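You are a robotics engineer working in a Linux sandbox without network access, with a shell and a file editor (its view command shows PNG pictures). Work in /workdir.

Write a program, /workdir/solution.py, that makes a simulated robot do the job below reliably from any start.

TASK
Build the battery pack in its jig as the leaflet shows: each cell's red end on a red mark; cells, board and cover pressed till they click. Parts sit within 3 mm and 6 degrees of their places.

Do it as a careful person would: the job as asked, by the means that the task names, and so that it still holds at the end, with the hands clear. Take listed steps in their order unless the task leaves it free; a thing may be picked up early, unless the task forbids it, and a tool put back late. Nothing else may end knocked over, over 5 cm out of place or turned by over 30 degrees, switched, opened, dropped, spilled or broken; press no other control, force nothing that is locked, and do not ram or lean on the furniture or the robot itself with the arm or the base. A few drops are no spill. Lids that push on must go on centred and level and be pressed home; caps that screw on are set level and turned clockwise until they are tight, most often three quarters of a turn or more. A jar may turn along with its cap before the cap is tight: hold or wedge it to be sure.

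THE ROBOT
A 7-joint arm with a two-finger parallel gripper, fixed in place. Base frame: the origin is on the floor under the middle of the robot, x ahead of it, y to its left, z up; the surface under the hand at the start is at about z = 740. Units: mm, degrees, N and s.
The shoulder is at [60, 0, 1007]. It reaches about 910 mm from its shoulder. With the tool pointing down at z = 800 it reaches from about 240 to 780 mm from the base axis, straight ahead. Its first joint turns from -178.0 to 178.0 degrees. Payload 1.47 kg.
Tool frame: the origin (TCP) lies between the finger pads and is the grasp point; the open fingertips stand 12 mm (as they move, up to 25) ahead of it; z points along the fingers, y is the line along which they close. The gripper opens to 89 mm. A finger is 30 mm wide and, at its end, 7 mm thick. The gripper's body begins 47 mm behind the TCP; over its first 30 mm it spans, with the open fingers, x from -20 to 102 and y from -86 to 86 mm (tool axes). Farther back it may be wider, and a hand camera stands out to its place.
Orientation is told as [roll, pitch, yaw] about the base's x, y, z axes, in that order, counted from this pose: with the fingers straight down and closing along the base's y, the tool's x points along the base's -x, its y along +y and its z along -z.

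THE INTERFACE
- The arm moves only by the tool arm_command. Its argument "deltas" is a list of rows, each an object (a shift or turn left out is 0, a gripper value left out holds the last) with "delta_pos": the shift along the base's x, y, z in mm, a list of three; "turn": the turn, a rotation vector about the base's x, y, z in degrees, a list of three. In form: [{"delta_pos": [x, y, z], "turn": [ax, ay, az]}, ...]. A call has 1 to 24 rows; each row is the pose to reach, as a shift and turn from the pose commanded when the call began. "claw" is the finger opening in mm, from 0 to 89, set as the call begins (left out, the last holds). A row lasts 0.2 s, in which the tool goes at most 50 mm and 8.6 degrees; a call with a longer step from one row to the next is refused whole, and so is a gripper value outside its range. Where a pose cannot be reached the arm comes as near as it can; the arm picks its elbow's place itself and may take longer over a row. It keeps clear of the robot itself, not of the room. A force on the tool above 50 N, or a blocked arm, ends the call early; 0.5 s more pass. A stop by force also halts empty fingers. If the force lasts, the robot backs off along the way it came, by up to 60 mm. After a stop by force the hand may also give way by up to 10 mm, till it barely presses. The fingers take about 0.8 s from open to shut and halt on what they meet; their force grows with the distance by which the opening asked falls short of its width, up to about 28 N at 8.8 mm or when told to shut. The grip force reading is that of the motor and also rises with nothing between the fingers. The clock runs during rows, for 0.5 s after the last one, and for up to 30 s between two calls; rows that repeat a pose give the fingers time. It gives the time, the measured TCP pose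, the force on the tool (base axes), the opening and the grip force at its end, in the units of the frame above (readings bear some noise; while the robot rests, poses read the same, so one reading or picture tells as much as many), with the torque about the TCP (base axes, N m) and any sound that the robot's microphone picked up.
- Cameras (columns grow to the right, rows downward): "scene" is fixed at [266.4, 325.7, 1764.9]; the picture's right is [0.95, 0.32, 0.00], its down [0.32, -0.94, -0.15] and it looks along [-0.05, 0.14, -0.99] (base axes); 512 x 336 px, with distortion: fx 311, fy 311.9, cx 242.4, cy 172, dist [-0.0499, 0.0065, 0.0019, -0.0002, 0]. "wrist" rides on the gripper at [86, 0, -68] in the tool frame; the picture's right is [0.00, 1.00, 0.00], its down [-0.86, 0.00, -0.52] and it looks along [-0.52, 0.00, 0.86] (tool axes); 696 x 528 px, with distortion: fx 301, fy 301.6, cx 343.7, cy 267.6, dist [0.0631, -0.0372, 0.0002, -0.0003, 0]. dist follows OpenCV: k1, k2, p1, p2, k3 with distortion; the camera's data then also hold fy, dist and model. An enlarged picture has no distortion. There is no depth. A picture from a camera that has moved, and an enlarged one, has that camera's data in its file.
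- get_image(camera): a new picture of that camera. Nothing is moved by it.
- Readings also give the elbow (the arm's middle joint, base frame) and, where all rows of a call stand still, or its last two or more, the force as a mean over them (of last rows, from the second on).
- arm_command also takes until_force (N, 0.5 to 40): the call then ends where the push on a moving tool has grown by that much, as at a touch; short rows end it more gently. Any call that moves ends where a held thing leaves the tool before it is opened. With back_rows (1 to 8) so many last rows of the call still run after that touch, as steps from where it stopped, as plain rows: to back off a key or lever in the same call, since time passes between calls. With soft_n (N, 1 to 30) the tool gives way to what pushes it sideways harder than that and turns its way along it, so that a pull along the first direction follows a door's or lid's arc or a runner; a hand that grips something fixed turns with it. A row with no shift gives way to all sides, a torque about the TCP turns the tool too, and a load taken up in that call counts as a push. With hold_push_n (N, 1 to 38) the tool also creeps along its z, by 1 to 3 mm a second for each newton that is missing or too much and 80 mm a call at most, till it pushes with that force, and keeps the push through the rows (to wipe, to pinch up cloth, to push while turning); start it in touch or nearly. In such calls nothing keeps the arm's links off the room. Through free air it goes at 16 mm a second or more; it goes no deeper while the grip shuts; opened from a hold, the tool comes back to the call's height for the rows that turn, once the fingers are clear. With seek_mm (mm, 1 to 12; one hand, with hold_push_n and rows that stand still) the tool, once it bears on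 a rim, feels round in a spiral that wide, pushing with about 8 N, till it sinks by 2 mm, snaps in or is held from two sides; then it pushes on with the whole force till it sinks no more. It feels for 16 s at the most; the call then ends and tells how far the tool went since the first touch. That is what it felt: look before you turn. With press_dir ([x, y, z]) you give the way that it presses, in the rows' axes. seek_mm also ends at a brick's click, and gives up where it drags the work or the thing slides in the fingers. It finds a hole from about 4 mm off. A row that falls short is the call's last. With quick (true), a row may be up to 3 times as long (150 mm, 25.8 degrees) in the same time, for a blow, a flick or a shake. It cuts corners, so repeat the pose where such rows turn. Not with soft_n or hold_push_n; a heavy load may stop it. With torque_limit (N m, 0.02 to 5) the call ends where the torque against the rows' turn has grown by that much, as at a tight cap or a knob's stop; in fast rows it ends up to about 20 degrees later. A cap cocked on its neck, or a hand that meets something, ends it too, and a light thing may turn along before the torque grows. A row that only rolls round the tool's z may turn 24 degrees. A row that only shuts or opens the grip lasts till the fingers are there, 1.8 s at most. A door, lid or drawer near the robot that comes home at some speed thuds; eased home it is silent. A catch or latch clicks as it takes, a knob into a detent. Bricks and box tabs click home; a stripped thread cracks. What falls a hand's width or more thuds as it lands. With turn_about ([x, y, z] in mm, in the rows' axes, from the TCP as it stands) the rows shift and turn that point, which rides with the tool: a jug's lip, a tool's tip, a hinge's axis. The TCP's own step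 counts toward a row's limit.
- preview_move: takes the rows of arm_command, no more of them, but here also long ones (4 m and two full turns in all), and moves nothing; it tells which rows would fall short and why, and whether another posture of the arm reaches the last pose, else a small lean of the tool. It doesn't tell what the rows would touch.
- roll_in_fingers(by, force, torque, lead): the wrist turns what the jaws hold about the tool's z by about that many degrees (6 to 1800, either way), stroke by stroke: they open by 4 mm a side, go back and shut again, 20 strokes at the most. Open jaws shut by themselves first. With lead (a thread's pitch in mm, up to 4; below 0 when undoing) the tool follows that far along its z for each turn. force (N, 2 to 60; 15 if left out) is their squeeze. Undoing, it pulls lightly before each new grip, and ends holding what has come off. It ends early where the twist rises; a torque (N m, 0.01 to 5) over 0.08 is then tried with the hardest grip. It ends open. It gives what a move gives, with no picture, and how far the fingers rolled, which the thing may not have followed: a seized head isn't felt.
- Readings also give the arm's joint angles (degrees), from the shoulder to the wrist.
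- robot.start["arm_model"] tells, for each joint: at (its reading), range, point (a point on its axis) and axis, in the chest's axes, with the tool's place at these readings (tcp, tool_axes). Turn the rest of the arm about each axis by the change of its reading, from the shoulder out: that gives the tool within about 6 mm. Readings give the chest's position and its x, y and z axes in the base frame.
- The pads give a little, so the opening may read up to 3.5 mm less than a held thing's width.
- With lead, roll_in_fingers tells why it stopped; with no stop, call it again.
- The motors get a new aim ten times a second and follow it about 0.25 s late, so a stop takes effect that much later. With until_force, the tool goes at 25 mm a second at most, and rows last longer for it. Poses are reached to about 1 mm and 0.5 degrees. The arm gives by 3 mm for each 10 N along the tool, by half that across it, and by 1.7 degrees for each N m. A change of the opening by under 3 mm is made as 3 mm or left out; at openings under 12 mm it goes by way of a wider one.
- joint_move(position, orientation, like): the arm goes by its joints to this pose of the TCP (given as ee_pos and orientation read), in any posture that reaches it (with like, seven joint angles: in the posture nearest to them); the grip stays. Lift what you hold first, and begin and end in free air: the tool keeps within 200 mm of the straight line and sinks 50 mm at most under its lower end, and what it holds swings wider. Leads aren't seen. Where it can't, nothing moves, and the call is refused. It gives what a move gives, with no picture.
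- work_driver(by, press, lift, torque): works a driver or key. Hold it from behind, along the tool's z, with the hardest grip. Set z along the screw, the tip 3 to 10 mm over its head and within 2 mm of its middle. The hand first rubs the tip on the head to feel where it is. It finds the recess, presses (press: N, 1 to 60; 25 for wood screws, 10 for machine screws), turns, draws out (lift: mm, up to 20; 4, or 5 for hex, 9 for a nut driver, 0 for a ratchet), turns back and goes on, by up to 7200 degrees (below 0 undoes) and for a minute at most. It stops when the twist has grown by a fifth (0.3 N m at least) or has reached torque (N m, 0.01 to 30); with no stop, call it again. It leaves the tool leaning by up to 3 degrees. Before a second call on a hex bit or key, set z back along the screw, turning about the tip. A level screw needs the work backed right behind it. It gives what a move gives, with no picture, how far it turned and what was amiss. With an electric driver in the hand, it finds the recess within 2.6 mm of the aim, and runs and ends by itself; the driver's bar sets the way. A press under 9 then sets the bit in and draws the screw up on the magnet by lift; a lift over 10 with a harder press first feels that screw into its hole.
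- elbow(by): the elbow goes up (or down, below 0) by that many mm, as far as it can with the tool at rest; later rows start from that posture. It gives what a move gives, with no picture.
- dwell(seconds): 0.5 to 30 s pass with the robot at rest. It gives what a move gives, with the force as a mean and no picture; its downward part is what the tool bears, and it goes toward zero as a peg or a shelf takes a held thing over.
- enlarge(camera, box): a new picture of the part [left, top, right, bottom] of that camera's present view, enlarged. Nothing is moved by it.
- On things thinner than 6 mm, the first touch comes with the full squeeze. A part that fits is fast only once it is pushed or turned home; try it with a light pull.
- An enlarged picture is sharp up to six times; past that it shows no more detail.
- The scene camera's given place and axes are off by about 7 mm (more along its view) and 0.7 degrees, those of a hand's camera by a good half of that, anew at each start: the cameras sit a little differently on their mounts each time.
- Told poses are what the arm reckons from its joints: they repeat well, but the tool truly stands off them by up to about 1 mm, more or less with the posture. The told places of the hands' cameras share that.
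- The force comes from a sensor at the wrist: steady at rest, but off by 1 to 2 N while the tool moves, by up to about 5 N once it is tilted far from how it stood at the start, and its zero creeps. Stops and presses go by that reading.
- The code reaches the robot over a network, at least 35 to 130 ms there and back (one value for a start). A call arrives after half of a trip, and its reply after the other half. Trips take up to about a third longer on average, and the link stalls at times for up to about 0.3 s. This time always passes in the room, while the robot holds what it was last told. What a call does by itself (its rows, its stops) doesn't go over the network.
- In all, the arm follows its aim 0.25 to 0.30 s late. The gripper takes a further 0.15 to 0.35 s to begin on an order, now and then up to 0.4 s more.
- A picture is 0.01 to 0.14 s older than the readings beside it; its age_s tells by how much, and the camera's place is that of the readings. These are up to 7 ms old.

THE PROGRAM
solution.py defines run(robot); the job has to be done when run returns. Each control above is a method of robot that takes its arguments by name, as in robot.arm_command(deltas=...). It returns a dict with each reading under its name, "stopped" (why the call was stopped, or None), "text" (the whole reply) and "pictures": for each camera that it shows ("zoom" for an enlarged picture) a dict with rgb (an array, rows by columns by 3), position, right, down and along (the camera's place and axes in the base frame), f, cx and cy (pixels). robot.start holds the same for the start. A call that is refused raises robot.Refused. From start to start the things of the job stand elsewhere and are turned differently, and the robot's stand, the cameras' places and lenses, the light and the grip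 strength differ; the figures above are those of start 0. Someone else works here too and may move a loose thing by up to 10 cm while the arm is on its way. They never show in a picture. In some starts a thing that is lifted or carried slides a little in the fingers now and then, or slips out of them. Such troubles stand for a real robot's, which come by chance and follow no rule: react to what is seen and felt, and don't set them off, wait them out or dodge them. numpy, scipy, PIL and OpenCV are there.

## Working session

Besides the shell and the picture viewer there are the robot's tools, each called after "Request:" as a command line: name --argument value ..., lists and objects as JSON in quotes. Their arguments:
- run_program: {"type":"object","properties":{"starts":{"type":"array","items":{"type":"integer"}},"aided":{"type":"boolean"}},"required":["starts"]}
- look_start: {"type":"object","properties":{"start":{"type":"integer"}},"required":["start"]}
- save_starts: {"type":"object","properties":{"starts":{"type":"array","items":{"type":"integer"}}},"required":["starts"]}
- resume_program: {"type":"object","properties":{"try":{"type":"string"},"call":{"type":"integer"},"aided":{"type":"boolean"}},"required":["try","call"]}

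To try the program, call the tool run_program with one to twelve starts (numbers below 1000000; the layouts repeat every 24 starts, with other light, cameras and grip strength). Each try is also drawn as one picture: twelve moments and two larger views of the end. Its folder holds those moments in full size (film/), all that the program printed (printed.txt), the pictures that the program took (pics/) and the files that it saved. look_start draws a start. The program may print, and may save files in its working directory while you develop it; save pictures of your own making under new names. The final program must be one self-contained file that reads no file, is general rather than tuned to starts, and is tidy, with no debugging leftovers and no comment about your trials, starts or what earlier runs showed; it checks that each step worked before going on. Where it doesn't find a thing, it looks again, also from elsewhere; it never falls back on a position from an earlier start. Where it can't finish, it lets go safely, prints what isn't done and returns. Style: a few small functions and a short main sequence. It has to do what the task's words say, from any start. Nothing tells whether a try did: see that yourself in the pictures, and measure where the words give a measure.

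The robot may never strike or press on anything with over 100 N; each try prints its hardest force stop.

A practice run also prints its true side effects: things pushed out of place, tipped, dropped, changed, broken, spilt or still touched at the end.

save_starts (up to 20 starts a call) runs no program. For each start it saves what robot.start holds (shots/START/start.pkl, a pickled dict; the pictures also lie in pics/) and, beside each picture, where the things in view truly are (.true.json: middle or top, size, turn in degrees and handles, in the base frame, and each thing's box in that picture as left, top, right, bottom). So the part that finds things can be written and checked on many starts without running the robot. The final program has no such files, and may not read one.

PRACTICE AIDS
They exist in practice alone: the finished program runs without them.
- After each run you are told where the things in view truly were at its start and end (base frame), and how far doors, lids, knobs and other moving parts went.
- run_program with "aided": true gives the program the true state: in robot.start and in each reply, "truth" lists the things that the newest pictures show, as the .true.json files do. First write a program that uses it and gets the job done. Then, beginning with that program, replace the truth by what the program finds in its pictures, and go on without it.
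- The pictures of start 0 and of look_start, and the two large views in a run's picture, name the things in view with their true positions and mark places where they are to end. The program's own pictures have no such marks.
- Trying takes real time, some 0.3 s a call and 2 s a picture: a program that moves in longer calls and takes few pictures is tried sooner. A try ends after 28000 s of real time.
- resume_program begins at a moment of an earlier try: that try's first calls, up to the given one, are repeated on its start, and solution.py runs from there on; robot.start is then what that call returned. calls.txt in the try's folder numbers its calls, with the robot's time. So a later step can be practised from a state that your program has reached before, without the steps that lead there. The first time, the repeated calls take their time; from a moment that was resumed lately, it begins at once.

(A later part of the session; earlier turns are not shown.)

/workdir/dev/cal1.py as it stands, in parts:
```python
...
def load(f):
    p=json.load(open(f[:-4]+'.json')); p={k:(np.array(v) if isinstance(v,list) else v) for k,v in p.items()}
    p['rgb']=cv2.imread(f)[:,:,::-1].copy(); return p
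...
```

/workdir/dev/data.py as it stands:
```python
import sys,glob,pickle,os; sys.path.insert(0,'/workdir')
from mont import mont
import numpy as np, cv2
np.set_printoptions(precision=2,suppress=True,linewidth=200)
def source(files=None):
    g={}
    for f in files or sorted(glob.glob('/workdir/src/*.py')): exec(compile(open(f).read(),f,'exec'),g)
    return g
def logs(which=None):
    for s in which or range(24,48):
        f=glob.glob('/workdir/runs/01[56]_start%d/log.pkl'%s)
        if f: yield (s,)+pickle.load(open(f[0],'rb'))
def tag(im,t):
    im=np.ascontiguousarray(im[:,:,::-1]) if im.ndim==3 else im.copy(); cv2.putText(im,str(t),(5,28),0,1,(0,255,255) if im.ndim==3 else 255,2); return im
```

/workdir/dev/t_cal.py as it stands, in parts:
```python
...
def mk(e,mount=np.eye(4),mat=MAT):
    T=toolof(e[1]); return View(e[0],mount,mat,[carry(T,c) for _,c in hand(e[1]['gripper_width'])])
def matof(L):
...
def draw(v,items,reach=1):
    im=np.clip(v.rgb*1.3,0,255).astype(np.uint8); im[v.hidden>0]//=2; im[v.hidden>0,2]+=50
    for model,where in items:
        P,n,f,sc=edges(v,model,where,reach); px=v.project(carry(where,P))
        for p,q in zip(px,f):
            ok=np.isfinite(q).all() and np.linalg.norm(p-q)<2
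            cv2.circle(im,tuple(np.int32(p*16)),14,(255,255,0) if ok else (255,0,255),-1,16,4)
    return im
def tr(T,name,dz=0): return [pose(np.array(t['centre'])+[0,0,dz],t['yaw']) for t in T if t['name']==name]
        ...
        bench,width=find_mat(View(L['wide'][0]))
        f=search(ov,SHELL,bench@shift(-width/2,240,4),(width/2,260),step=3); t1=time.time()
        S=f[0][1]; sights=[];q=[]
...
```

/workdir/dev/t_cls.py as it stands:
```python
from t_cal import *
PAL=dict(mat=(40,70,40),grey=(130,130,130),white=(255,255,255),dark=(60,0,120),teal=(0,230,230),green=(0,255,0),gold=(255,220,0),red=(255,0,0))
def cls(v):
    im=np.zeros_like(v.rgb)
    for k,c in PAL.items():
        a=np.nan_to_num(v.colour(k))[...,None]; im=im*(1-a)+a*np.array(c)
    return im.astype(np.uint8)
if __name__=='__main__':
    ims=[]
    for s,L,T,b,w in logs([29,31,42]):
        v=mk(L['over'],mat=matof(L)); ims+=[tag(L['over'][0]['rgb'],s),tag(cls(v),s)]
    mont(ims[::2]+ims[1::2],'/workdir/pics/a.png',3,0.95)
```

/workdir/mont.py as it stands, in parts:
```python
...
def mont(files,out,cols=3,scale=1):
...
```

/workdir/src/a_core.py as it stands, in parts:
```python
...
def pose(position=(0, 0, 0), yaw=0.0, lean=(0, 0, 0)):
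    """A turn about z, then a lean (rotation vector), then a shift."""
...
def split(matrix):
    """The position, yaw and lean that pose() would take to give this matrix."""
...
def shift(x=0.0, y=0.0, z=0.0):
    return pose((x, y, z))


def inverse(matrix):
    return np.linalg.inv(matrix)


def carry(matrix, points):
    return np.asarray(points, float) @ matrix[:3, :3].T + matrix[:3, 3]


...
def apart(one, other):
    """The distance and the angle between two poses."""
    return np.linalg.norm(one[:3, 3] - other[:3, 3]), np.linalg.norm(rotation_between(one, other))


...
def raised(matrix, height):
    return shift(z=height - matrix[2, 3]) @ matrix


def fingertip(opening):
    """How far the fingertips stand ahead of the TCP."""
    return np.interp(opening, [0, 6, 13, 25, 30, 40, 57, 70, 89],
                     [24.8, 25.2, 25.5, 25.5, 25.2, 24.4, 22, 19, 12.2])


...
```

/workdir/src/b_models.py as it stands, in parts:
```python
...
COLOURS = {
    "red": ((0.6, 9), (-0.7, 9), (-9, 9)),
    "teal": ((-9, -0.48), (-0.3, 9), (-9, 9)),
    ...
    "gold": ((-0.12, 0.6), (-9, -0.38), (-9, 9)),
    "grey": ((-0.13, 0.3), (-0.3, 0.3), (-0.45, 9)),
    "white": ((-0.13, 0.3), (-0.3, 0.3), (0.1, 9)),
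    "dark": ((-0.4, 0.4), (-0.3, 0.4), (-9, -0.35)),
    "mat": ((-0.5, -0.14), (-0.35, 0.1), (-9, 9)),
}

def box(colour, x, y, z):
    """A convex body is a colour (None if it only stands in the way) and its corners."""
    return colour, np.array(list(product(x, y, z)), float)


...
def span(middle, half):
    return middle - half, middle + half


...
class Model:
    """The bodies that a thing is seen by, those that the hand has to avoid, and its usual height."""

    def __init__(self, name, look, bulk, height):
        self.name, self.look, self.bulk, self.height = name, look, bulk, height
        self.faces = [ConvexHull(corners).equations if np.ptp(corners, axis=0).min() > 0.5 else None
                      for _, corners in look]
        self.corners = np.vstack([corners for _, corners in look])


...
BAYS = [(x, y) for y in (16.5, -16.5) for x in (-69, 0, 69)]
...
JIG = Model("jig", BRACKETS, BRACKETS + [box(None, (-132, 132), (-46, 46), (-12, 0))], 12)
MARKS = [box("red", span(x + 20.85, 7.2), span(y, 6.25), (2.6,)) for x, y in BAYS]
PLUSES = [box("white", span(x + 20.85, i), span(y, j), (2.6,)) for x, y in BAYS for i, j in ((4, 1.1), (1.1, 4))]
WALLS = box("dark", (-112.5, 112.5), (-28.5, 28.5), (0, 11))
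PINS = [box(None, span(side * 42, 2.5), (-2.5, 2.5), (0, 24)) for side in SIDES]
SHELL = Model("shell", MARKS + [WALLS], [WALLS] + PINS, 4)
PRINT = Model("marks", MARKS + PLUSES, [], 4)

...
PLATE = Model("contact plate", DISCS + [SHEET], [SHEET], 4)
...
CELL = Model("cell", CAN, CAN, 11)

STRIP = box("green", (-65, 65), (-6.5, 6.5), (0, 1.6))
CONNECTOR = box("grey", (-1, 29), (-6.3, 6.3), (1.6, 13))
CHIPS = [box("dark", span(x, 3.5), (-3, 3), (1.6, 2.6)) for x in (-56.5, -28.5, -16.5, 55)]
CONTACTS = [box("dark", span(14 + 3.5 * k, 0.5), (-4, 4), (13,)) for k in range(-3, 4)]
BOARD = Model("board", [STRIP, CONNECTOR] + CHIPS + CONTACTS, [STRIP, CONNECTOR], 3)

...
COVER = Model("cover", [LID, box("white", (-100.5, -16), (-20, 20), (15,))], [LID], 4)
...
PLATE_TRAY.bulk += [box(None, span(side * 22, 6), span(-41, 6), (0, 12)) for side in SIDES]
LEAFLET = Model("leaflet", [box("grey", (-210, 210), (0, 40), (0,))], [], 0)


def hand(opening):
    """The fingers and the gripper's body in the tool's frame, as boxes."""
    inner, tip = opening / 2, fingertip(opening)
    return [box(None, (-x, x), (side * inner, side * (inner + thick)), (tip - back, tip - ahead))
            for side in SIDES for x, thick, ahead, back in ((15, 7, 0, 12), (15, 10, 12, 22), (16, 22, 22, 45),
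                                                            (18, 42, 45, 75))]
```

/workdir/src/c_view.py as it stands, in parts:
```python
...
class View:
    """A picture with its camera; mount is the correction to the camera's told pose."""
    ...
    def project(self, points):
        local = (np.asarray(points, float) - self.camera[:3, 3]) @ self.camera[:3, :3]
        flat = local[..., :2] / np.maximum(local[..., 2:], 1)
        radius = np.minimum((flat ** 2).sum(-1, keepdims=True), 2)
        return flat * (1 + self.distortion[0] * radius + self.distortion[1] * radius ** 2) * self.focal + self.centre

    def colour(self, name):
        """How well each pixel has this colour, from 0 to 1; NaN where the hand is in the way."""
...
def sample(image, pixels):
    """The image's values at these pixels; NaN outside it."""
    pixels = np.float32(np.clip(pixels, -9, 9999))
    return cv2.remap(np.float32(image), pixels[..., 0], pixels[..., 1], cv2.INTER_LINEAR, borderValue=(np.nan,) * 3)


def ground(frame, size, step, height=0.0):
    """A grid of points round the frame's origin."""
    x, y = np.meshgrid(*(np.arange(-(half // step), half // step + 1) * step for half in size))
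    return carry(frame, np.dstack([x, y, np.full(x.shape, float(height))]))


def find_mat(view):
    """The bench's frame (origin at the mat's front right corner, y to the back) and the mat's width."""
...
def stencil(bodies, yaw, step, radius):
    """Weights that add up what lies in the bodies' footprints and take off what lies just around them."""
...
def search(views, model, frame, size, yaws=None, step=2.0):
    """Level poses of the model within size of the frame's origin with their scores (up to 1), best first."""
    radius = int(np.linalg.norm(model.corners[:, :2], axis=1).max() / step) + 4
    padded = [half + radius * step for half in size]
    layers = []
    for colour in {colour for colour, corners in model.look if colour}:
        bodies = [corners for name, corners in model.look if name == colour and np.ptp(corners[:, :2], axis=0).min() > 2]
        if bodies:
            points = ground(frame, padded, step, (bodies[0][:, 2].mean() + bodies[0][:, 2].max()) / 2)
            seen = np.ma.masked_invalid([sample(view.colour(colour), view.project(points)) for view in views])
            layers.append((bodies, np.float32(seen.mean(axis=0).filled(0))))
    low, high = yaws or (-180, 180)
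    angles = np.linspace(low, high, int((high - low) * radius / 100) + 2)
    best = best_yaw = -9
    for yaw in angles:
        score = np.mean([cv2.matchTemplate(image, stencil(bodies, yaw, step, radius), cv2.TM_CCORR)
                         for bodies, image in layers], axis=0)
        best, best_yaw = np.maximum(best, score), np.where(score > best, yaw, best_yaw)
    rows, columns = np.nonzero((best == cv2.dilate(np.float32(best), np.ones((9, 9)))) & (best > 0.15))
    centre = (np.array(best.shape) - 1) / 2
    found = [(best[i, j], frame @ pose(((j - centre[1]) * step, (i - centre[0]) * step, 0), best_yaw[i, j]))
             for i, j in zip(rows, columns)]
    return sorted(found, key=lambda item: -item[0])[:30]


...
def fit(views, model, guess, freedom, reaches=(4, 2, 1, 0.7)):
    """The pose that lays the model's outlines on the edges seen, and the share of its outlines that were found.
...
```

View /workdir/pics/a.png

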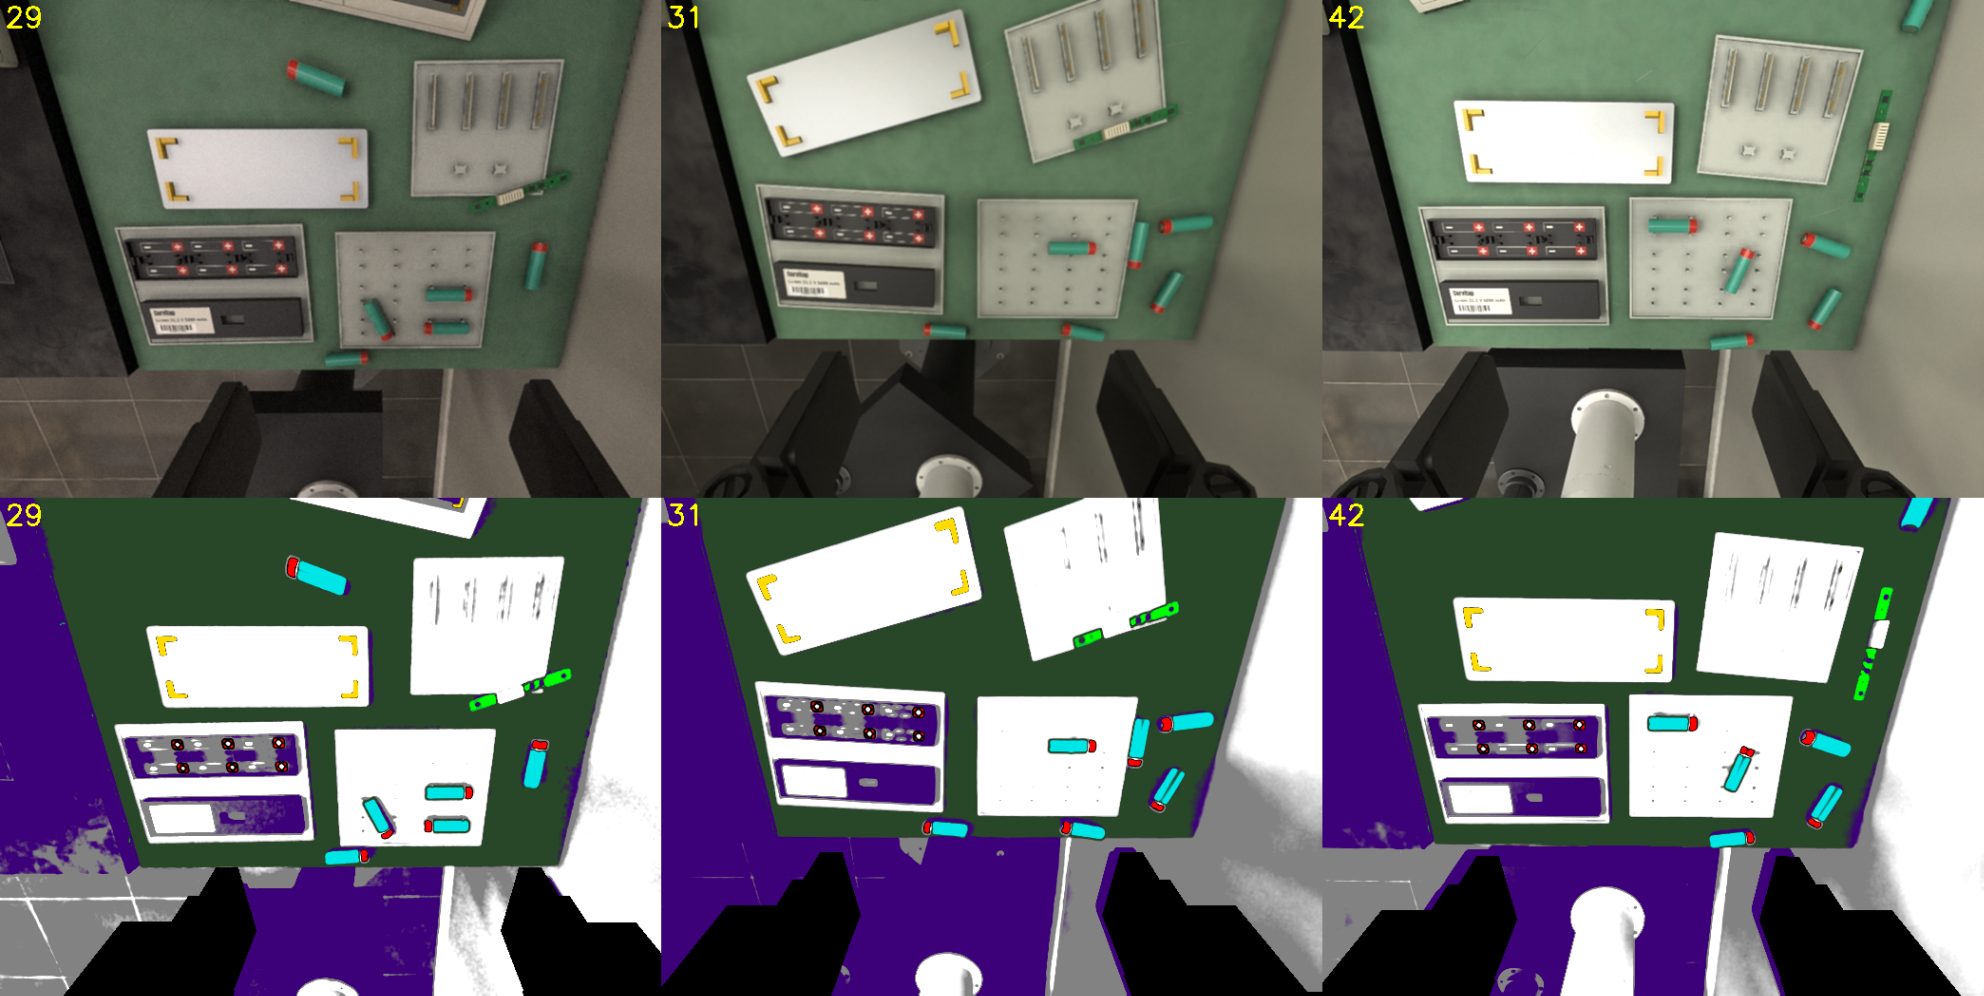

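```bash
cd /workdir; python3 - <<'EOF'
s=open('src/b_models.py').read()
s=s.replace('"red": ((0.6, 9), (-0.7, 9)','"red": ((0.35, 9), (-0.6, 9)').replace('"dark": ((-0.4, 0.4), (-0.3, 0.4), (-9, -0.35))','"dark": ((-0.2, 0.4), (-0.3, 0.4), (-9, -0.1))').replace('(-0.45, 9)),\n    "white": ((-0.13, 0.3), (-0.3, 0.3), (0.1, 9))','(-0.4, 9)),\n    "white": ((-0.13, 0.3), (-0.3, 0.3), (0.05, 9))')
s=s.replace('    "mat": ((-0.5, -0.14), (-0.35, 0.1), (-9, 9)),\n','')
s=s.replace('def hand(opening):','def hand(opening, margin=0.0):').replace('inner, tip = opening / 2, fingertip(opening)','inner, tip = opening / 2, fingertip(opening) + margin').replace('(-x, x), (side * inner, side * (inner + thick))','span(0, x + margin), (side * (inner - margin), side * (inner + thick + margin))')
open('src/b_models.py','w').write(s)
s=open('dev/t_cal.py').read()
s=s.replace("hand(e[1]['gripper_width'])","hand(e[1]['gripper_width'],0.8)").replace("(width/2,260),step=3)","(width/2,260))")
open('dev/t_cal.py','w').write(s)
EOF
sed -i 's/mat=(40,70,40),//' dev/t_cls.py; python3 dev/t_cal.py
```

```text
24 0.62 0.55 [0.93 0.93 0.9  0.93] rms 0.09 [-0.55  3.3   2.8  -0.1  -0.41  0.24] err [-0.39 -0.02  0.06 -0.5 ] w 669 yaw -0.0 t 0.8 0.4
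25 0.64 0.54 [0.93 0.93 0.9  0.93] rms 0.03 [-0.85 -1.   -4.66  0.02  0.42 -0.3 ] err [ 0.22  1.14  0.   -0.47] w 663 yaw -90.0 t 0.8 0.4
26 0.62 0.56 [0.93 0.93 0.89 0.93] rms 0.06 [ 1.6   0.39  2.01 -0.06 -0.65 -0.13] err [0.85 0.53 0.23 0.21] w 669 yaw -0.0 t 0.7 0.4
27 0.64 0.54 [0.93 0.93 0.9  0.93] rms 0.09 [-3.66 -0.8  -2.56 -0.14  0.2   0.03] err [ 0.53 -1.66 -0.06 -0.24] w 663 yaw -0.0 t 0.7 0.4
29 0.62 0.58 [0.93 0.93 0.89 0.93] rms 0.07 [-3.65 -3.09 -2.07 -0.22  0.38  0.23] err [ 0.12  0.16  0.37 -0.01] w 666 yaw -0.0 t 0.7 0.3
30 0.58 0.51 [0.93 0.93 0.89 0.93] rms 0.06 [ 0.39  2.35 -2.43  0.51 -0.41  0.09] err [-0.42  0.33 -0.05 -0.51] w 664 yaw 0.3 t 0.6 0.3
31 0.58 0.49 [0.93 0.93 0.9  0.93] rms 0.03 [ 0.37  2.   -5.71 -0.44  0.28 -0.05] err [ 0.9  -0.9   0.03  0.3 ] w 660 yaw -45.0 t 0.7 0.3
32 0.65 0.61 [0.93 0.93 0.89 0.93] rms 0.04 [-1.2  -6.9  -2.98 -0.13 -0.39  0.06] err [-1.28  0.96  0.11 -0.67] w 667 yaw 0.5 t 0.7 0.3
33 0.66 0.51 [0.93 0.93 0.9  0.93] rms 0.10 [ 0.25  2.21 -4.21 -0.27  0.01  0.09] err [ 0.43 -0.64  0.41  0.41] w 660 yaw 0.7 t 0.6 0.3
34 0.59 0.53 [0.93 0.93 0.9  0.93] rms 0.13 [ 1.74 -0.9  -6.81  0.02  0.41 -0.41] err [-0.33 -0.12  0.48 -0.09] w 660 yaw -90.0 t 0.7 0.3
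35 0.57 0.53 [0.93 0.93 0.89 0.93] rms 0.04 [-3.28  2.6  -2.58  0.03 -0.07 -0.01] err [ 0.72  0.85  0.1  -0.25] w 663 yaw -90.0 t 0.7 0.3
36 0.65 0.57 [0.93 0.93 0.9  0.93] rms 0.11 [ 2.36 -0.24  0.4   0.22  0.06  0.05] err [ 0.68 -1.01  0.17 -0.66] w 669 yaw -0.0 t 0.7 0.3
37 0.62 0.50 [0.93 0.93 0.9  0.93] rms 0.07 [ 3.53 -0.35 -6.24  0.35 -0.13  0.38] err [ 1.39  0.55 -0.06 -0.74] w 661 yaw -89.5 t 0.6 0.3
38 0.64 0.57 [0.93 0.93 0.9  0.93] rms 0.06 [ 3.73  1.79  0.32 -0.12  0.15 -0.21] err [-0.68  0.81  0.01 -0.16] w 668 yaw -90.6 t 0.7 0.4
39 0.62 0.55 [0.93 0.93 0.89 0.93] rms 0.06 [ 1.39 -3.92  3.67 -0.13  0.05  0.  ] err [ 0.44  1.36 -0.02  0.39] w 672 yaw -0.0 t 0.7 0.3
40 0.60 0.58 [0.93 0.93 0.89 0.93] rms 0.05 [ 1.1  -2.72  1.56 -0.19 -0.01 -0.08] err [ 1.3  -0.86  0.22 -0.17] w 669 yaw -0.0 t 0.6 0.3
41 0.63 0.52 [0.93 0.93 0.89 0.93] rms 0.05 [-1.14 -5.28 -3.96  0.13  0.5   0.23] err [ 0.18 -0.1   0.2   0.43] w 665 yaw 0.3 t 0.6 0.3
42 0.67 0.57 [0.93 0.93 0.9  0.93] rms 0.05 [ 4.46  3.52 -2.86 -0.36 -0.22  0.27] err [ 1.27 -0.73  0.11 -0.19] w 662 yaw -88.9 t 0.7 0.3
43 0.58 0.54 [0.93 0.93 0.89 0.93] rms 0.05 [ 0.6   2.79  2.75  0.52  0.09 -0.32] err [0.76 0.91 0.02 0.12] w 672 yaw -90.0 t 0.6 0.3
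44 0.65 0.57 [0.93 0.93 0.9  0.93] rms 0.08 [ 0.83 -2.36  0.36 -0.33 -0.34  0.1 ] err [-0.72  0.54  0.4  -0.07] w 670 yaw 0.3 t 0.6 0.3
45 0.64 0.54 [0.93 0.93 0.89 0.93] rms 0.05 [-1.26 -0.64 -2.04 -0.48 -0.08  0.05] err [ 1.04 -0.86  0.06 -0.08] w 663 yaw 0.0 t 0.7 0.3
46 0.68 0.59 [0.93 0.93 0.9  0.93] rms 0.03 [ 2.64  1.36 -1.64 -0.02 -0.3   0.09] err [ 1.04 -0.63  0.06 -0.41] w 665 yaw -89.5 t 0.7 0.3
47 0.64 0.54 [0.93 0.93 0.9  0.93] rms 0.06 [-0.9  -2.99  3.32  0.    0.09 -0.42] err [0.03 1.37 0.21 0.03] w 677 yaw -44.8 t 0.7 0.4
```

```bash
cd /workdir; cat > dev/t_sur.py <<'EOF'
from t_cal import *
CAL=pickle.load(open('/workdir/dev/cal.pkl','rb'))
NAMES=[(JIG,'battery jig',3,180),(COVER,'battery cover',-7,360),(CELL,'lithium cell',0,360),(BOARD,'protection board',-6.5,360),(SHELL_TRAY,'shell tray',-3,180),(CELL_TRAY,'cell tray',-7,180),(PLATE_TRAY,'plate tray',-6,180),(LEAFLET,'battery leaflet',-133,360)]
def e4(a,b,sym=360):
    d=inverse(b)@a; p,y,l=split(d); return np.r_[p,(y+sym/2)%sym-sym/2]
if __name__=='__main__':
    R={m.name:[] for m,*_ in NAMES}
    for s,L,T,b,w in logs():
        mat,mount,S,_,_=CAL[s]; ov=[mk(L[k],mount,mat) for k in('over','back')]
        bench,width=find_mat(View(L['wide'][0],mount)); t0=time.time()
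        for m,name,dz,sym in NAMES:
            tt=tr(T,name,dz)
            if not tt: continue
            if m is LEAFLET: f=search(ov,m,bench@shift(-width/2,480,0),(width/2,150),(-30,30),4)
            else: f=search(ov,m,bench@shift(-width/2,240,m.height),(width/2,270),(-90,90) if sym==180 else None,3 if 'tray' in m.name else 2)
            n=len(tt); nxt=f[n][0] if len(f)>n else 0
            for sc,wh in f[:n]:
                if m is not LEAFLET:
                    fr=(3,3,4,.1,8,3) if m is CELL else (3,3,5,4,8,3) if m is BOARD else (3,3,.3,.1,.1,2)
                    wh,sh=fit(ov,m,wh,fr,(5,3,2))
                else: sh=0
                t=min(tt,key=lambda t:apart(t,wh)[0]); e=e4(wh,t,sym); R[m.name].append(np.r_[s,sc,nxt,sh,e])
    for k,v in R.items():
        v=np.array(v); med=np.median(v[:,4:],0)
        print(k,'score min %.2f med %.2f next max %.2f share min %.2f'%(v[:,1].min(),np.median(v[:,1]),v[:,2].max(),v[:,3].min()),'med',med,'sd',v[:,4:].std(0))
        bad=v[(np.abs(v[:,4:]-med)>[3.5,3.5,3.5,2.5]).any(1)|(v[:,1]<v[:,2]+.08)]
        if len(bad): print(bad[:8])
    print(time.time()-t0)
EOF
python3 dev/t_sur.py
```

```text
jig score min 0.59 med 0.64 next max 0.26 share min 0.86 med [-0.35  0.76 -0.23  0.06] sd [0.85 1.04 0.07 0.29]
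cover score min 0.60 med 0.64 next max 0.56 share min 0.83 med [-0.63  0.49  0.02 -0.17] sd [1.06 1.31 0.05 0.31]
cell score min 0.40 med 0.74 next max 0.51 share min 0.25 med [-0.43 -0.11 -0.02 -0.14] sd [ 5.05  1.59  1.77 14.53]
[[24.    0.73  0.41  0.93 -1.92  2.58  3.88 -0.39]
 [25.    0.74  0.39  0.87 -0.62 -0.7   4.88  0.5 ]
 [29.    0.72  0.41  0.82 -1.36  0.05 -0.88  2.52]
 [29.    0.72  0.41  0.77 -0.49 -0.63 -1.8  -3.28]
 [30.    0.76  0.42  0.85  3.75  0.2   2.38 -2.33]
 [30.    0.69  0.42  0.84  1.77 -1.98 -3.18  2.37]
 [31.    0.74  0.48  0.92 -1.29  2.2   3.6   1.13]
 [32.    0.74  0.42  0.84 -3.65 -3.74  2.13  1.47]]
board score min 0.26 med 0.40 next max 0.39 share min 0.18 med [ 0.27  0.02  0.36 -0.01] sd [147.74  87.02   3.06  34.23]
[[ 24.     0.44   0.37   0.54   2.23  -2.68   2.17  -1.35]
 [ 26.     0.41   0.34   0.44   0.84  -0.99   2.72  -0.34]
 [ 27.     0.42   0.35   0.53  -3.09   0.68   0.99   0.15]
 [ 29.     0.34   0.28   0.41   0.27  -0.51  -1.34   0.45]
 [ 30.     0.34   0.31   0.44  -1.81  -0.11  -0.56  -0.29]
 [ 31.     0.32   0.29   0.4    0.02   0.06  -0.6    0.8 ]
 [ 33.     0.39   0.32   0.51   0.31   1.53   1.52  -0.22]
 [ 35.     0.29   0.27   0.26 426.04 319.08  -8.39  14.9 ]]
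shell tray score min 0.77 med 0.80 next max 0.74 share min 0.98 med [-0.87 -0.33  0.12 -0.21] sd [1.04 1.34 0.05 0.32]
[[39.    0.78  0.74  1.   -0.11  0.4   0.12  0.38]]
cell tray score min 0.83 med 0.87 next max 0.70 share min 0.98 med [-0.59 -0.86  0.15 -0.02] sd [0.97 0.97 0.04 0.25]
plate tray score min 0.75 med 0.87 next max 0.55 share min 0.91 med [0.35 0.17 0.11 0.03] sd [0.87 1.23 0.05 0.3 ]
leaflet score min 0.43 med 0.47 next max 0.51 share min 0.00 med [ 5.29 44.07  0.    0.47] sd [75.37 77.8   0.    4.05]
[[ 24.     0.46   0.43   0.    89.26  68.65   0.     4.88]
 [ 25.     0.44   0.44   0.     5.29 -95.44   0.     0.47]
 [ 26.     0.47   0.46   0.    -6.49 -97.03   0.    -0.14]
 [ 27.     0.46   0.45   0.   -59.09  58.97   0.     2.86]
 [ 29.     0.43   0.41   0.    98.88  61.17   0.     9.14]
 [ 30.     0.47   0.46   0.   157.76  52.54   0.     1.14]
 [ 31.     0.52   0.51   0.   -17.8  -95.61   0.     1.  ]
 [ 32.     0.48   0.47   0.    53.23  43.1    0.    -1.4 ]]
2.7498044967651367
```

```bash
cd /workdir; python3 - <<'EOF'
s=open('src/c_view.py').read()
s=s.replace("if name == colour and np.ptp(corners[:, :2], axis=0).min() > 2]","if name == colour and np.ptp(corners, axis=0).max() > 8.5]")
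s=s.replace(".filled(0))",".filled(0.4))")
s=s.replace("""        score = np.mean([cv2.matchTemplate(image, stencil(bodies, yaw, step, radius), cv2.TM_CCORR)
                         for bodies, image in layers], axis=0)
""","""        score = np.prod([cv2.matchTemplate(image, stencil(bodies, yaw, step, radius), cv2.TM_CCORR).clip(0)
                         for bodies, image in layers], axis=0) ** (1 / len(layers))
""")
open('src/c_view.py','w').write(s)
s=open('dev/t_sur.py').read()
s=s.replace("fr=(3,3,4,.1,8,3) if m is CELL else (3,3,5,4,8,3)","fr=(3,3,.4,.1,.4,3) if m is CELL else (3,3,1,.5,1,3)").replace("[3.5,3.5,3.5,2.5]","[4.5,4.5,9,3.5]").replace("t=min(tt","tt=[t@shift(0,-96,0) for t in tt] if m is LEAFLET else tt; t=min(tt")
open('dev/t_sur.py','w').write(s)
EOF
python3 dev/t_sur.py
```

```text
jig score min 0.59 med 0.64 next max 0.26 share min 0.86 med [-0.35  0.76 -0.23  0.06] sd [0.85 1.04 0.07 0.29]
cover score min 0.55 med 0.60 next max 0.48 share min 0.83 med [-0.63  0.49  0.02 -0.17] sd [1.06 1.3  0.05 0.32]
cell score min 0.28 med 0.74 next max 0.44 share min 0.59 med [-0.52  0.    1.92 -0.09] sd [1.42 1.73 1.94 0.77]
[[32.    0.66  0.23  0.91  0.66 -5.37  1.99 -0.73]
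 [35.    0.28  0.21  0.72  1.83 -6.27  2.03 -3.25]]
board score min 0.26 med 0.56 next max 0.49 share min 0.30 med [-0.4  -0.07  2.73 -0.09] sd [2.   1.51 3.73 0.42]
[[35.    0.28  0.24  0.36 -2.49 -1.97 -7.19 -0.32]
 [38.    0.3   0.23  0.3  -0.6   0.32 -4.45 -0.18]
 [46.    0.26  0.22  0.36  3.18 -0.71 -7.38 -0.08]]
shell tray score min 0.77 med 0.80 next max 0.74 share min 0.98 med [-0.87 -0.33  0.12 -0.21] sd [1.04 1.34 0.05 0.32]
[[39.    0.78  0.74  1.   -0.11  0.4   0.12  0.38]]
cell tray score min 0.83 med 0.87 next max 0.70 share min 0.98 med [-0.59 -0.86  0.15 -0.02] sd [0.97 0.97 0.04 0.25]
plate tray score min 0.75 med 0.87 next max 0.55 share min 0.91 med [0.35 0.17 0.11 0.03] sd [0.87 1.23 0.05 0.3 ]
leaflet score min 0.32 med 0.42 next max 0.51 share min 0.00 med [-17.83  -0.54   0.     0.29] sd [16.14  2.09  0.    1.09]
[[ 24.     0.34   0.33   0.   -26.89   0.22   0.    -1.98]
 [ 25.     0.44   0.44   0.     5.29   0.56   0.     0.47]
 [ 26.     0.47   0.46   0.    -6.49  -1.03   0.    -0.14]
 [ 27.     0.34   0.32   0.   -25.53  -3.95   0.    -2.29]
 [ 29.     0.4    0.39   0.   -35.77  -0.61   0.    -1.14]
 [ 30.     0.42   0.41   0.    14.88  -0.54   0.     1.14]
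 [ 31.     0.52   0.51   0.   -17.8    0.39   0.     1.  ]
 [ 32.     0.43   0.4    0.    11.9   -0.51   0.     0.31]]
2.0250301361083984
```

```bash
cd /workdir; python3 - <<'EOF'
s=open('src/c_view.py').read()
old=s[s.index("    for colour in {colour for"):s.index("    low, high = yaws")]
s=s.replace(old,'''    for colour in model.cues:
        bodies = [corners for name, corners in model.look if name == colour and np.ptp(corners, axis=0).max() > 8.5]
        points = ground(frame, padded, step, (bodies[0][:, 2].mean() + bodies[0][:, 2].max()) / 2)
        seen = np.ma.masked_invalid([sample(view.colour(colour), view.project(points)) for view in views])
        layers.append((bodies, np.float32(seen.mean(axis=0).filled(0.4))))
''')
open('src/c_view.py','w').write(s)
s=open('src/b_models.py').read()
s=s.replace('''    def __init__(self, name, look, bulk, height):
        self.name, self.look, self.bulk, self.height = name, look, bulk, height
''','''    def __init__(self, name, look, bulk, height, cues=None):
        self.name, self.look, self.bulk, self.height = name, look, bulk, height
        self.cues = cues or {colour for colour, _ in look if colour}
''')
s=s.replace('STRIP = box("green", (-65, 65), (-6.5, 6.5), (0, 1.6))','STRIPS = [box("green", x, (-6.5, 6.5), (0, 1.6)) for x in ((-65, -1), (29, 65))]')
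s=s.replace('CONNECTOR = box("grey", (-1, 29), (-6.3, 6.3), (1.6, 13))','CONNECTOR = box("grey", (-1, 29), (-6.3, 6.3), (1.6, 13))')
s=s.replace('[STRIP, CONNECTOR] + CHIPS + CONTACTS, [STRIP, CONNECTOR], 3)','STRIPS + [CONNECTOR] + CHIPS + CONTACTS, STRIPS + [CONNECTOR], 4, ["green"])')
s=s.replace('SHELL = Model("shell", MARKS + [WALLS], [WALLS] + PINS, 4)','MINUSES = [box("white", span(x - 20.15, 4), span(y, 1.1), (2.6,)) for x, y in BAYS]\nSHELL = Model("shell", MARKS + PLUSES + MINUSES + [WALLS], [WALLS] + PINS, 4, ["red", "dark"])')
s=s.replace('MARKS + PLUSES, [], 4)','MARKS + PLUSES, [], 4, ["red"])')
s=s.replace('LEAFLET = Model("leaflet", [box("grey", (-210, 210), (0, 40), (0,))], [], 0)','LEAFLET = Model("leaflet", [box("grey", (-210, 210), (0, 40), (0,))], [], 0)\nPAGE = Model("page", [("grey", np.array([(x, z / 2, z) for x in (-210, 210) for z in (0, 120)], float))], [], 0)')
s=s.replace('''[ConvexHull(corners).equations if np.ptp(corners, axis=0).min() > 0.5 else None
                      for _, corners in look]''','''[ConvexHull(corners).equations if len(corners) > 4 else None for _, corners in look]''')
open('src/b_models.py','w').write(s)
s=open('dev/t_sur.py').read()
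s=s.replace("else: sh=0","else: wh,sh=fit(ov,PAGE,wh,(40,5,.1,.5,.1,3),(50,25,8,4))")
open('dev/t_sur.py','w').write(s)
EOF
python3 dev/t_sur.py | grep -A6 -E "^(board|leaflet)" | grep -v tray
cat > dev/t_near.py <<'EOF'
from t_sur import *
import sys
rng=np.random.default_rng(0)
R={}; ims={}
for s,L,T,b,w in logs():
    mat,mount,S,_,_=CAL[s]
    cells=[t for t in T if t['name']=='lithium cell']; pl=sorted(tr(T,'contact plate',-8.7),key=lambda t:carry(inverse(b),t[:3,3])[0])
    jobs=[('cell%d'%k,CELL,pose(c['centre'],c['yaw'])) for k,c in enumerate(cells)]+[('board',BOARD,tr(T,'protection board',-6.5)[0]),('cover',COVER,tr(T,'battery cover',-7)[0]),('cover',SHELL,tr(T,'battery shell',-12)[0]),('jig',JIG,tr(T,'battery jig',3)[0]),('plate0',PLATE,pl[0]),('plate-1',PLATE,pl[-1])]
    for key,m,t in jobs:
        v=mk(L[key],mount,mat); t0=time.time()
        if m is PLATE:
            g=raised(t@pose(np.r_[rng.normal(0,1,2),0],rng.normal()*.5),744); wh,sh=fit([v],m,g,(3,3,.3,.3,.3,2)); sc=0
        else:
            g=raised(t@pose(np.r_[rng.normal(0,3,2),0],0),740+m.height)
            fr={CELL:(3,3,4,.1,8,3),BOARD:(4,4,6,8,8,3)}.get(m,(3,3,.3,.1,.1,2))
            f=search([v],m,g,(25,25),(-12,12),1.5); sc=f[0][0]
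            wh,sh=fit([v],m,f[0][1],fr,(5,3,2,1,.7))
        e=err(wh,t); e[2]=wh[2,3]
        R.setdefault(m.name,[]).append(np.r_[s,sc,sh,e,t[2,3]]); ims.setdefault(m.name,[]).append((sh,tag(draw(v,[(m,wh)]),'%d %s %.2f'%(s,key,sh))))
for k,v in R.items():
    v=np.array(v); v[:,5]-=v[:,9]; print(k,'score min %.2f share min %.2f med %.2f'%(v[:,1].min(),v[:,2].min(),np.median(v[:,2])),'med',np.median(v[:,3:9],0),'sd',v[:,3:9].std(0))
    if k in('cell','board'): print(v[(np.abs(v[:,5])>1.3)|(np.abs(v[:,6:9])>2.5).any(1)][:14])
pickle.dump(ims,open('/tmp/ims.pkl','wb'))
o=[]
for k in ims:
    a=sorted(ims[k],key=lambda x:x[0]); o+=[a[0][1],a[len(a)//2][1]]
mont(o,'/workdir/pics/a.png',4,.7)
EOF
python3 dev/t_near.py
```

```text
board score min 0.20 med 0.58 next max 0.41 share min 0.37 med [-0.03  0.09  3.42 -0.04] sd [2.01 1.85 3.66 0.4 ]
[[35.    0.54  0.32  0.45 -2.04 -2.02 -6.13 -0.35]
 [46.    0.4   0.29  0.45  2.81 -0.62 -6.21 -0.01]]
[[39.    0.78  0.74  1.   -0.11  0.4   0.12  0.38]]
leaflet score min 0.32 med 0.42 next max 0.51 share min 0.68 med [-0.36  1.2   0.03 -0.04] sd [0.92 1.06 0.01 0.31]
[[24.    0.34  0.33  0.76 -0.27  2.77  0.05 -0.03]
 [25.    0.44  0.44  0.68 -0.74  2.8   0.03 -0.32]
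 [26.    0.47  0.46  0.75  1.47  0.7   0.03 -0.18]
 [27.    0.34  0.32  0.76 -0.34 -0.26  0.03 -0.4 ]
 [29.    0.4   0.39  0.75 -1.19  0.76  0.02  0.15]
 [30.    0.42  0.41  0.71 -0.9   1.86  0.02 -0.17]
cell score min 0.29 share min 0.68 med 0.91 med [-0.63 -0.07  0.77 -0.01 -0.23 -0.01] sd [1.58 1.73 2.78 0.18 2.23 1.44]
[[ 24.     0.77   0.9   -1.41   0.75   1.56   0.09   4.27  -0.72 749.  ]
 [ 24.     0.78   0.92  -0.34  -0.37  -1.53  -0.02  -1.33  -0.29 753.  ]
 [ 24.     0.84   0.84  -2.02   1.54   2.13   0.02   0.9   -0.78 749.  ]
 [ 24.     0.75   0.83   0.55   0.61  -3.46  -0.    -0.16  -0.58 753.  ]
 [ 24.     0.4    0.77  -0.3   -8.4    7.18  -0.85   6.06   7.3  749.  ]
 [ 25.     0.69   0.95  -2.15  -0.22   1.66  -0.08   2.85   1.45 749.  ]
 [ 25.     0.73   0.92  -2.52  -0.84  -3.63  -0.01  -0.33  -0.21 753.  ]
 [ 25.     0.73   0.83   2.25   0.64  -4.44  -0.     0.2   -0.11 753.  ]
 [ 25.     0.71   0.85   2.17   0.82  -4.05   0.     0.21  -0.2  753.  ]
 [ 26.     0.75   0.92  -1.82   0.55  -1.48  -0.02  -1.    -0.05 753.  ]
 [ 26.     0.73   0.93  -3.1   -0.33  -2.09   0.01  -0.68  -0.02 753.  ]
 [ 26.     0.86   0.99  -1.51   1.92  -2.68  -0.01   0.68   0.09 753.  ]
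 [ 26.     0.74   0.92   0.59  -0.07   0.77  -0.06   3.21   0.52 749.  ]
 [ 26.     0.77   0.83   0.03  -0.42   2.13  -0.05  -2.92  -0.06 749.  ]]
board score min 0.38 share min 0.56 med 0.86 med [ 0.22 -0.57  0.24  0.07 -0.17 -0.02] sd [1.67 0.9  1.21 3.73 1.52 0.47]
[[ 32.     0.38   0.85  -3.57  -1.33   3.4   -2.32   1.45   0.69 739.5 ]
 [ 34.     0.61   0.77  -1.02  -0.81   1.67   0.1    0.02   0.42 739.5 ]
 [ 35.     0.65   0.86   0.04  -2.48   0.24 -14.8   -2.99  -0.67 750.5 ]
 [ 38.     0.61   0.58   0.91  -0.61  -2.74  -1.28  -2.53  -0.45 747.5 ]
 [ 40.     0.69   0.9    1.98   0.57  -1.43   9.44   3.47  -0.28 749.5 ]
 [ 45.     0.58   0.89   2.19  -0.57  -1.54   1.     4.03  -0.49 744.5 ]
 [ 46.     0.64   0.56   5.22  -0.78  -1.78   0.04   2.51  -0.02 751.5 ]]
cover score min 0.80 share min 0.97 med 1.00 med [ 0.33 -0.16  0.03  0.    0.03 -0.15] sd [0.9  0.84 0.05 0.   0.01 0.34]
shell score min 0.51 share min 0.95 med 0.96 med [ 0.14  0.16  0.29  0.01 -0.01 -0.14] sd [0.9  0.88 0.11 0.   0.01 0.35]
jig score min 0.55 share min 0.94 med 0.95 med [-0.03  0.41 -0.16  0.    0.    0.05] sd [0.88 0.77 0.11 0.   0.03 0.29]
contact plate score min 0.00 share min 0.00 med 0.75 med [ 0.14  0.25 -0.29  0.   -0.   -0.04] sd [0.89 0.81 0.02 0.01 0.   0.33]
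```

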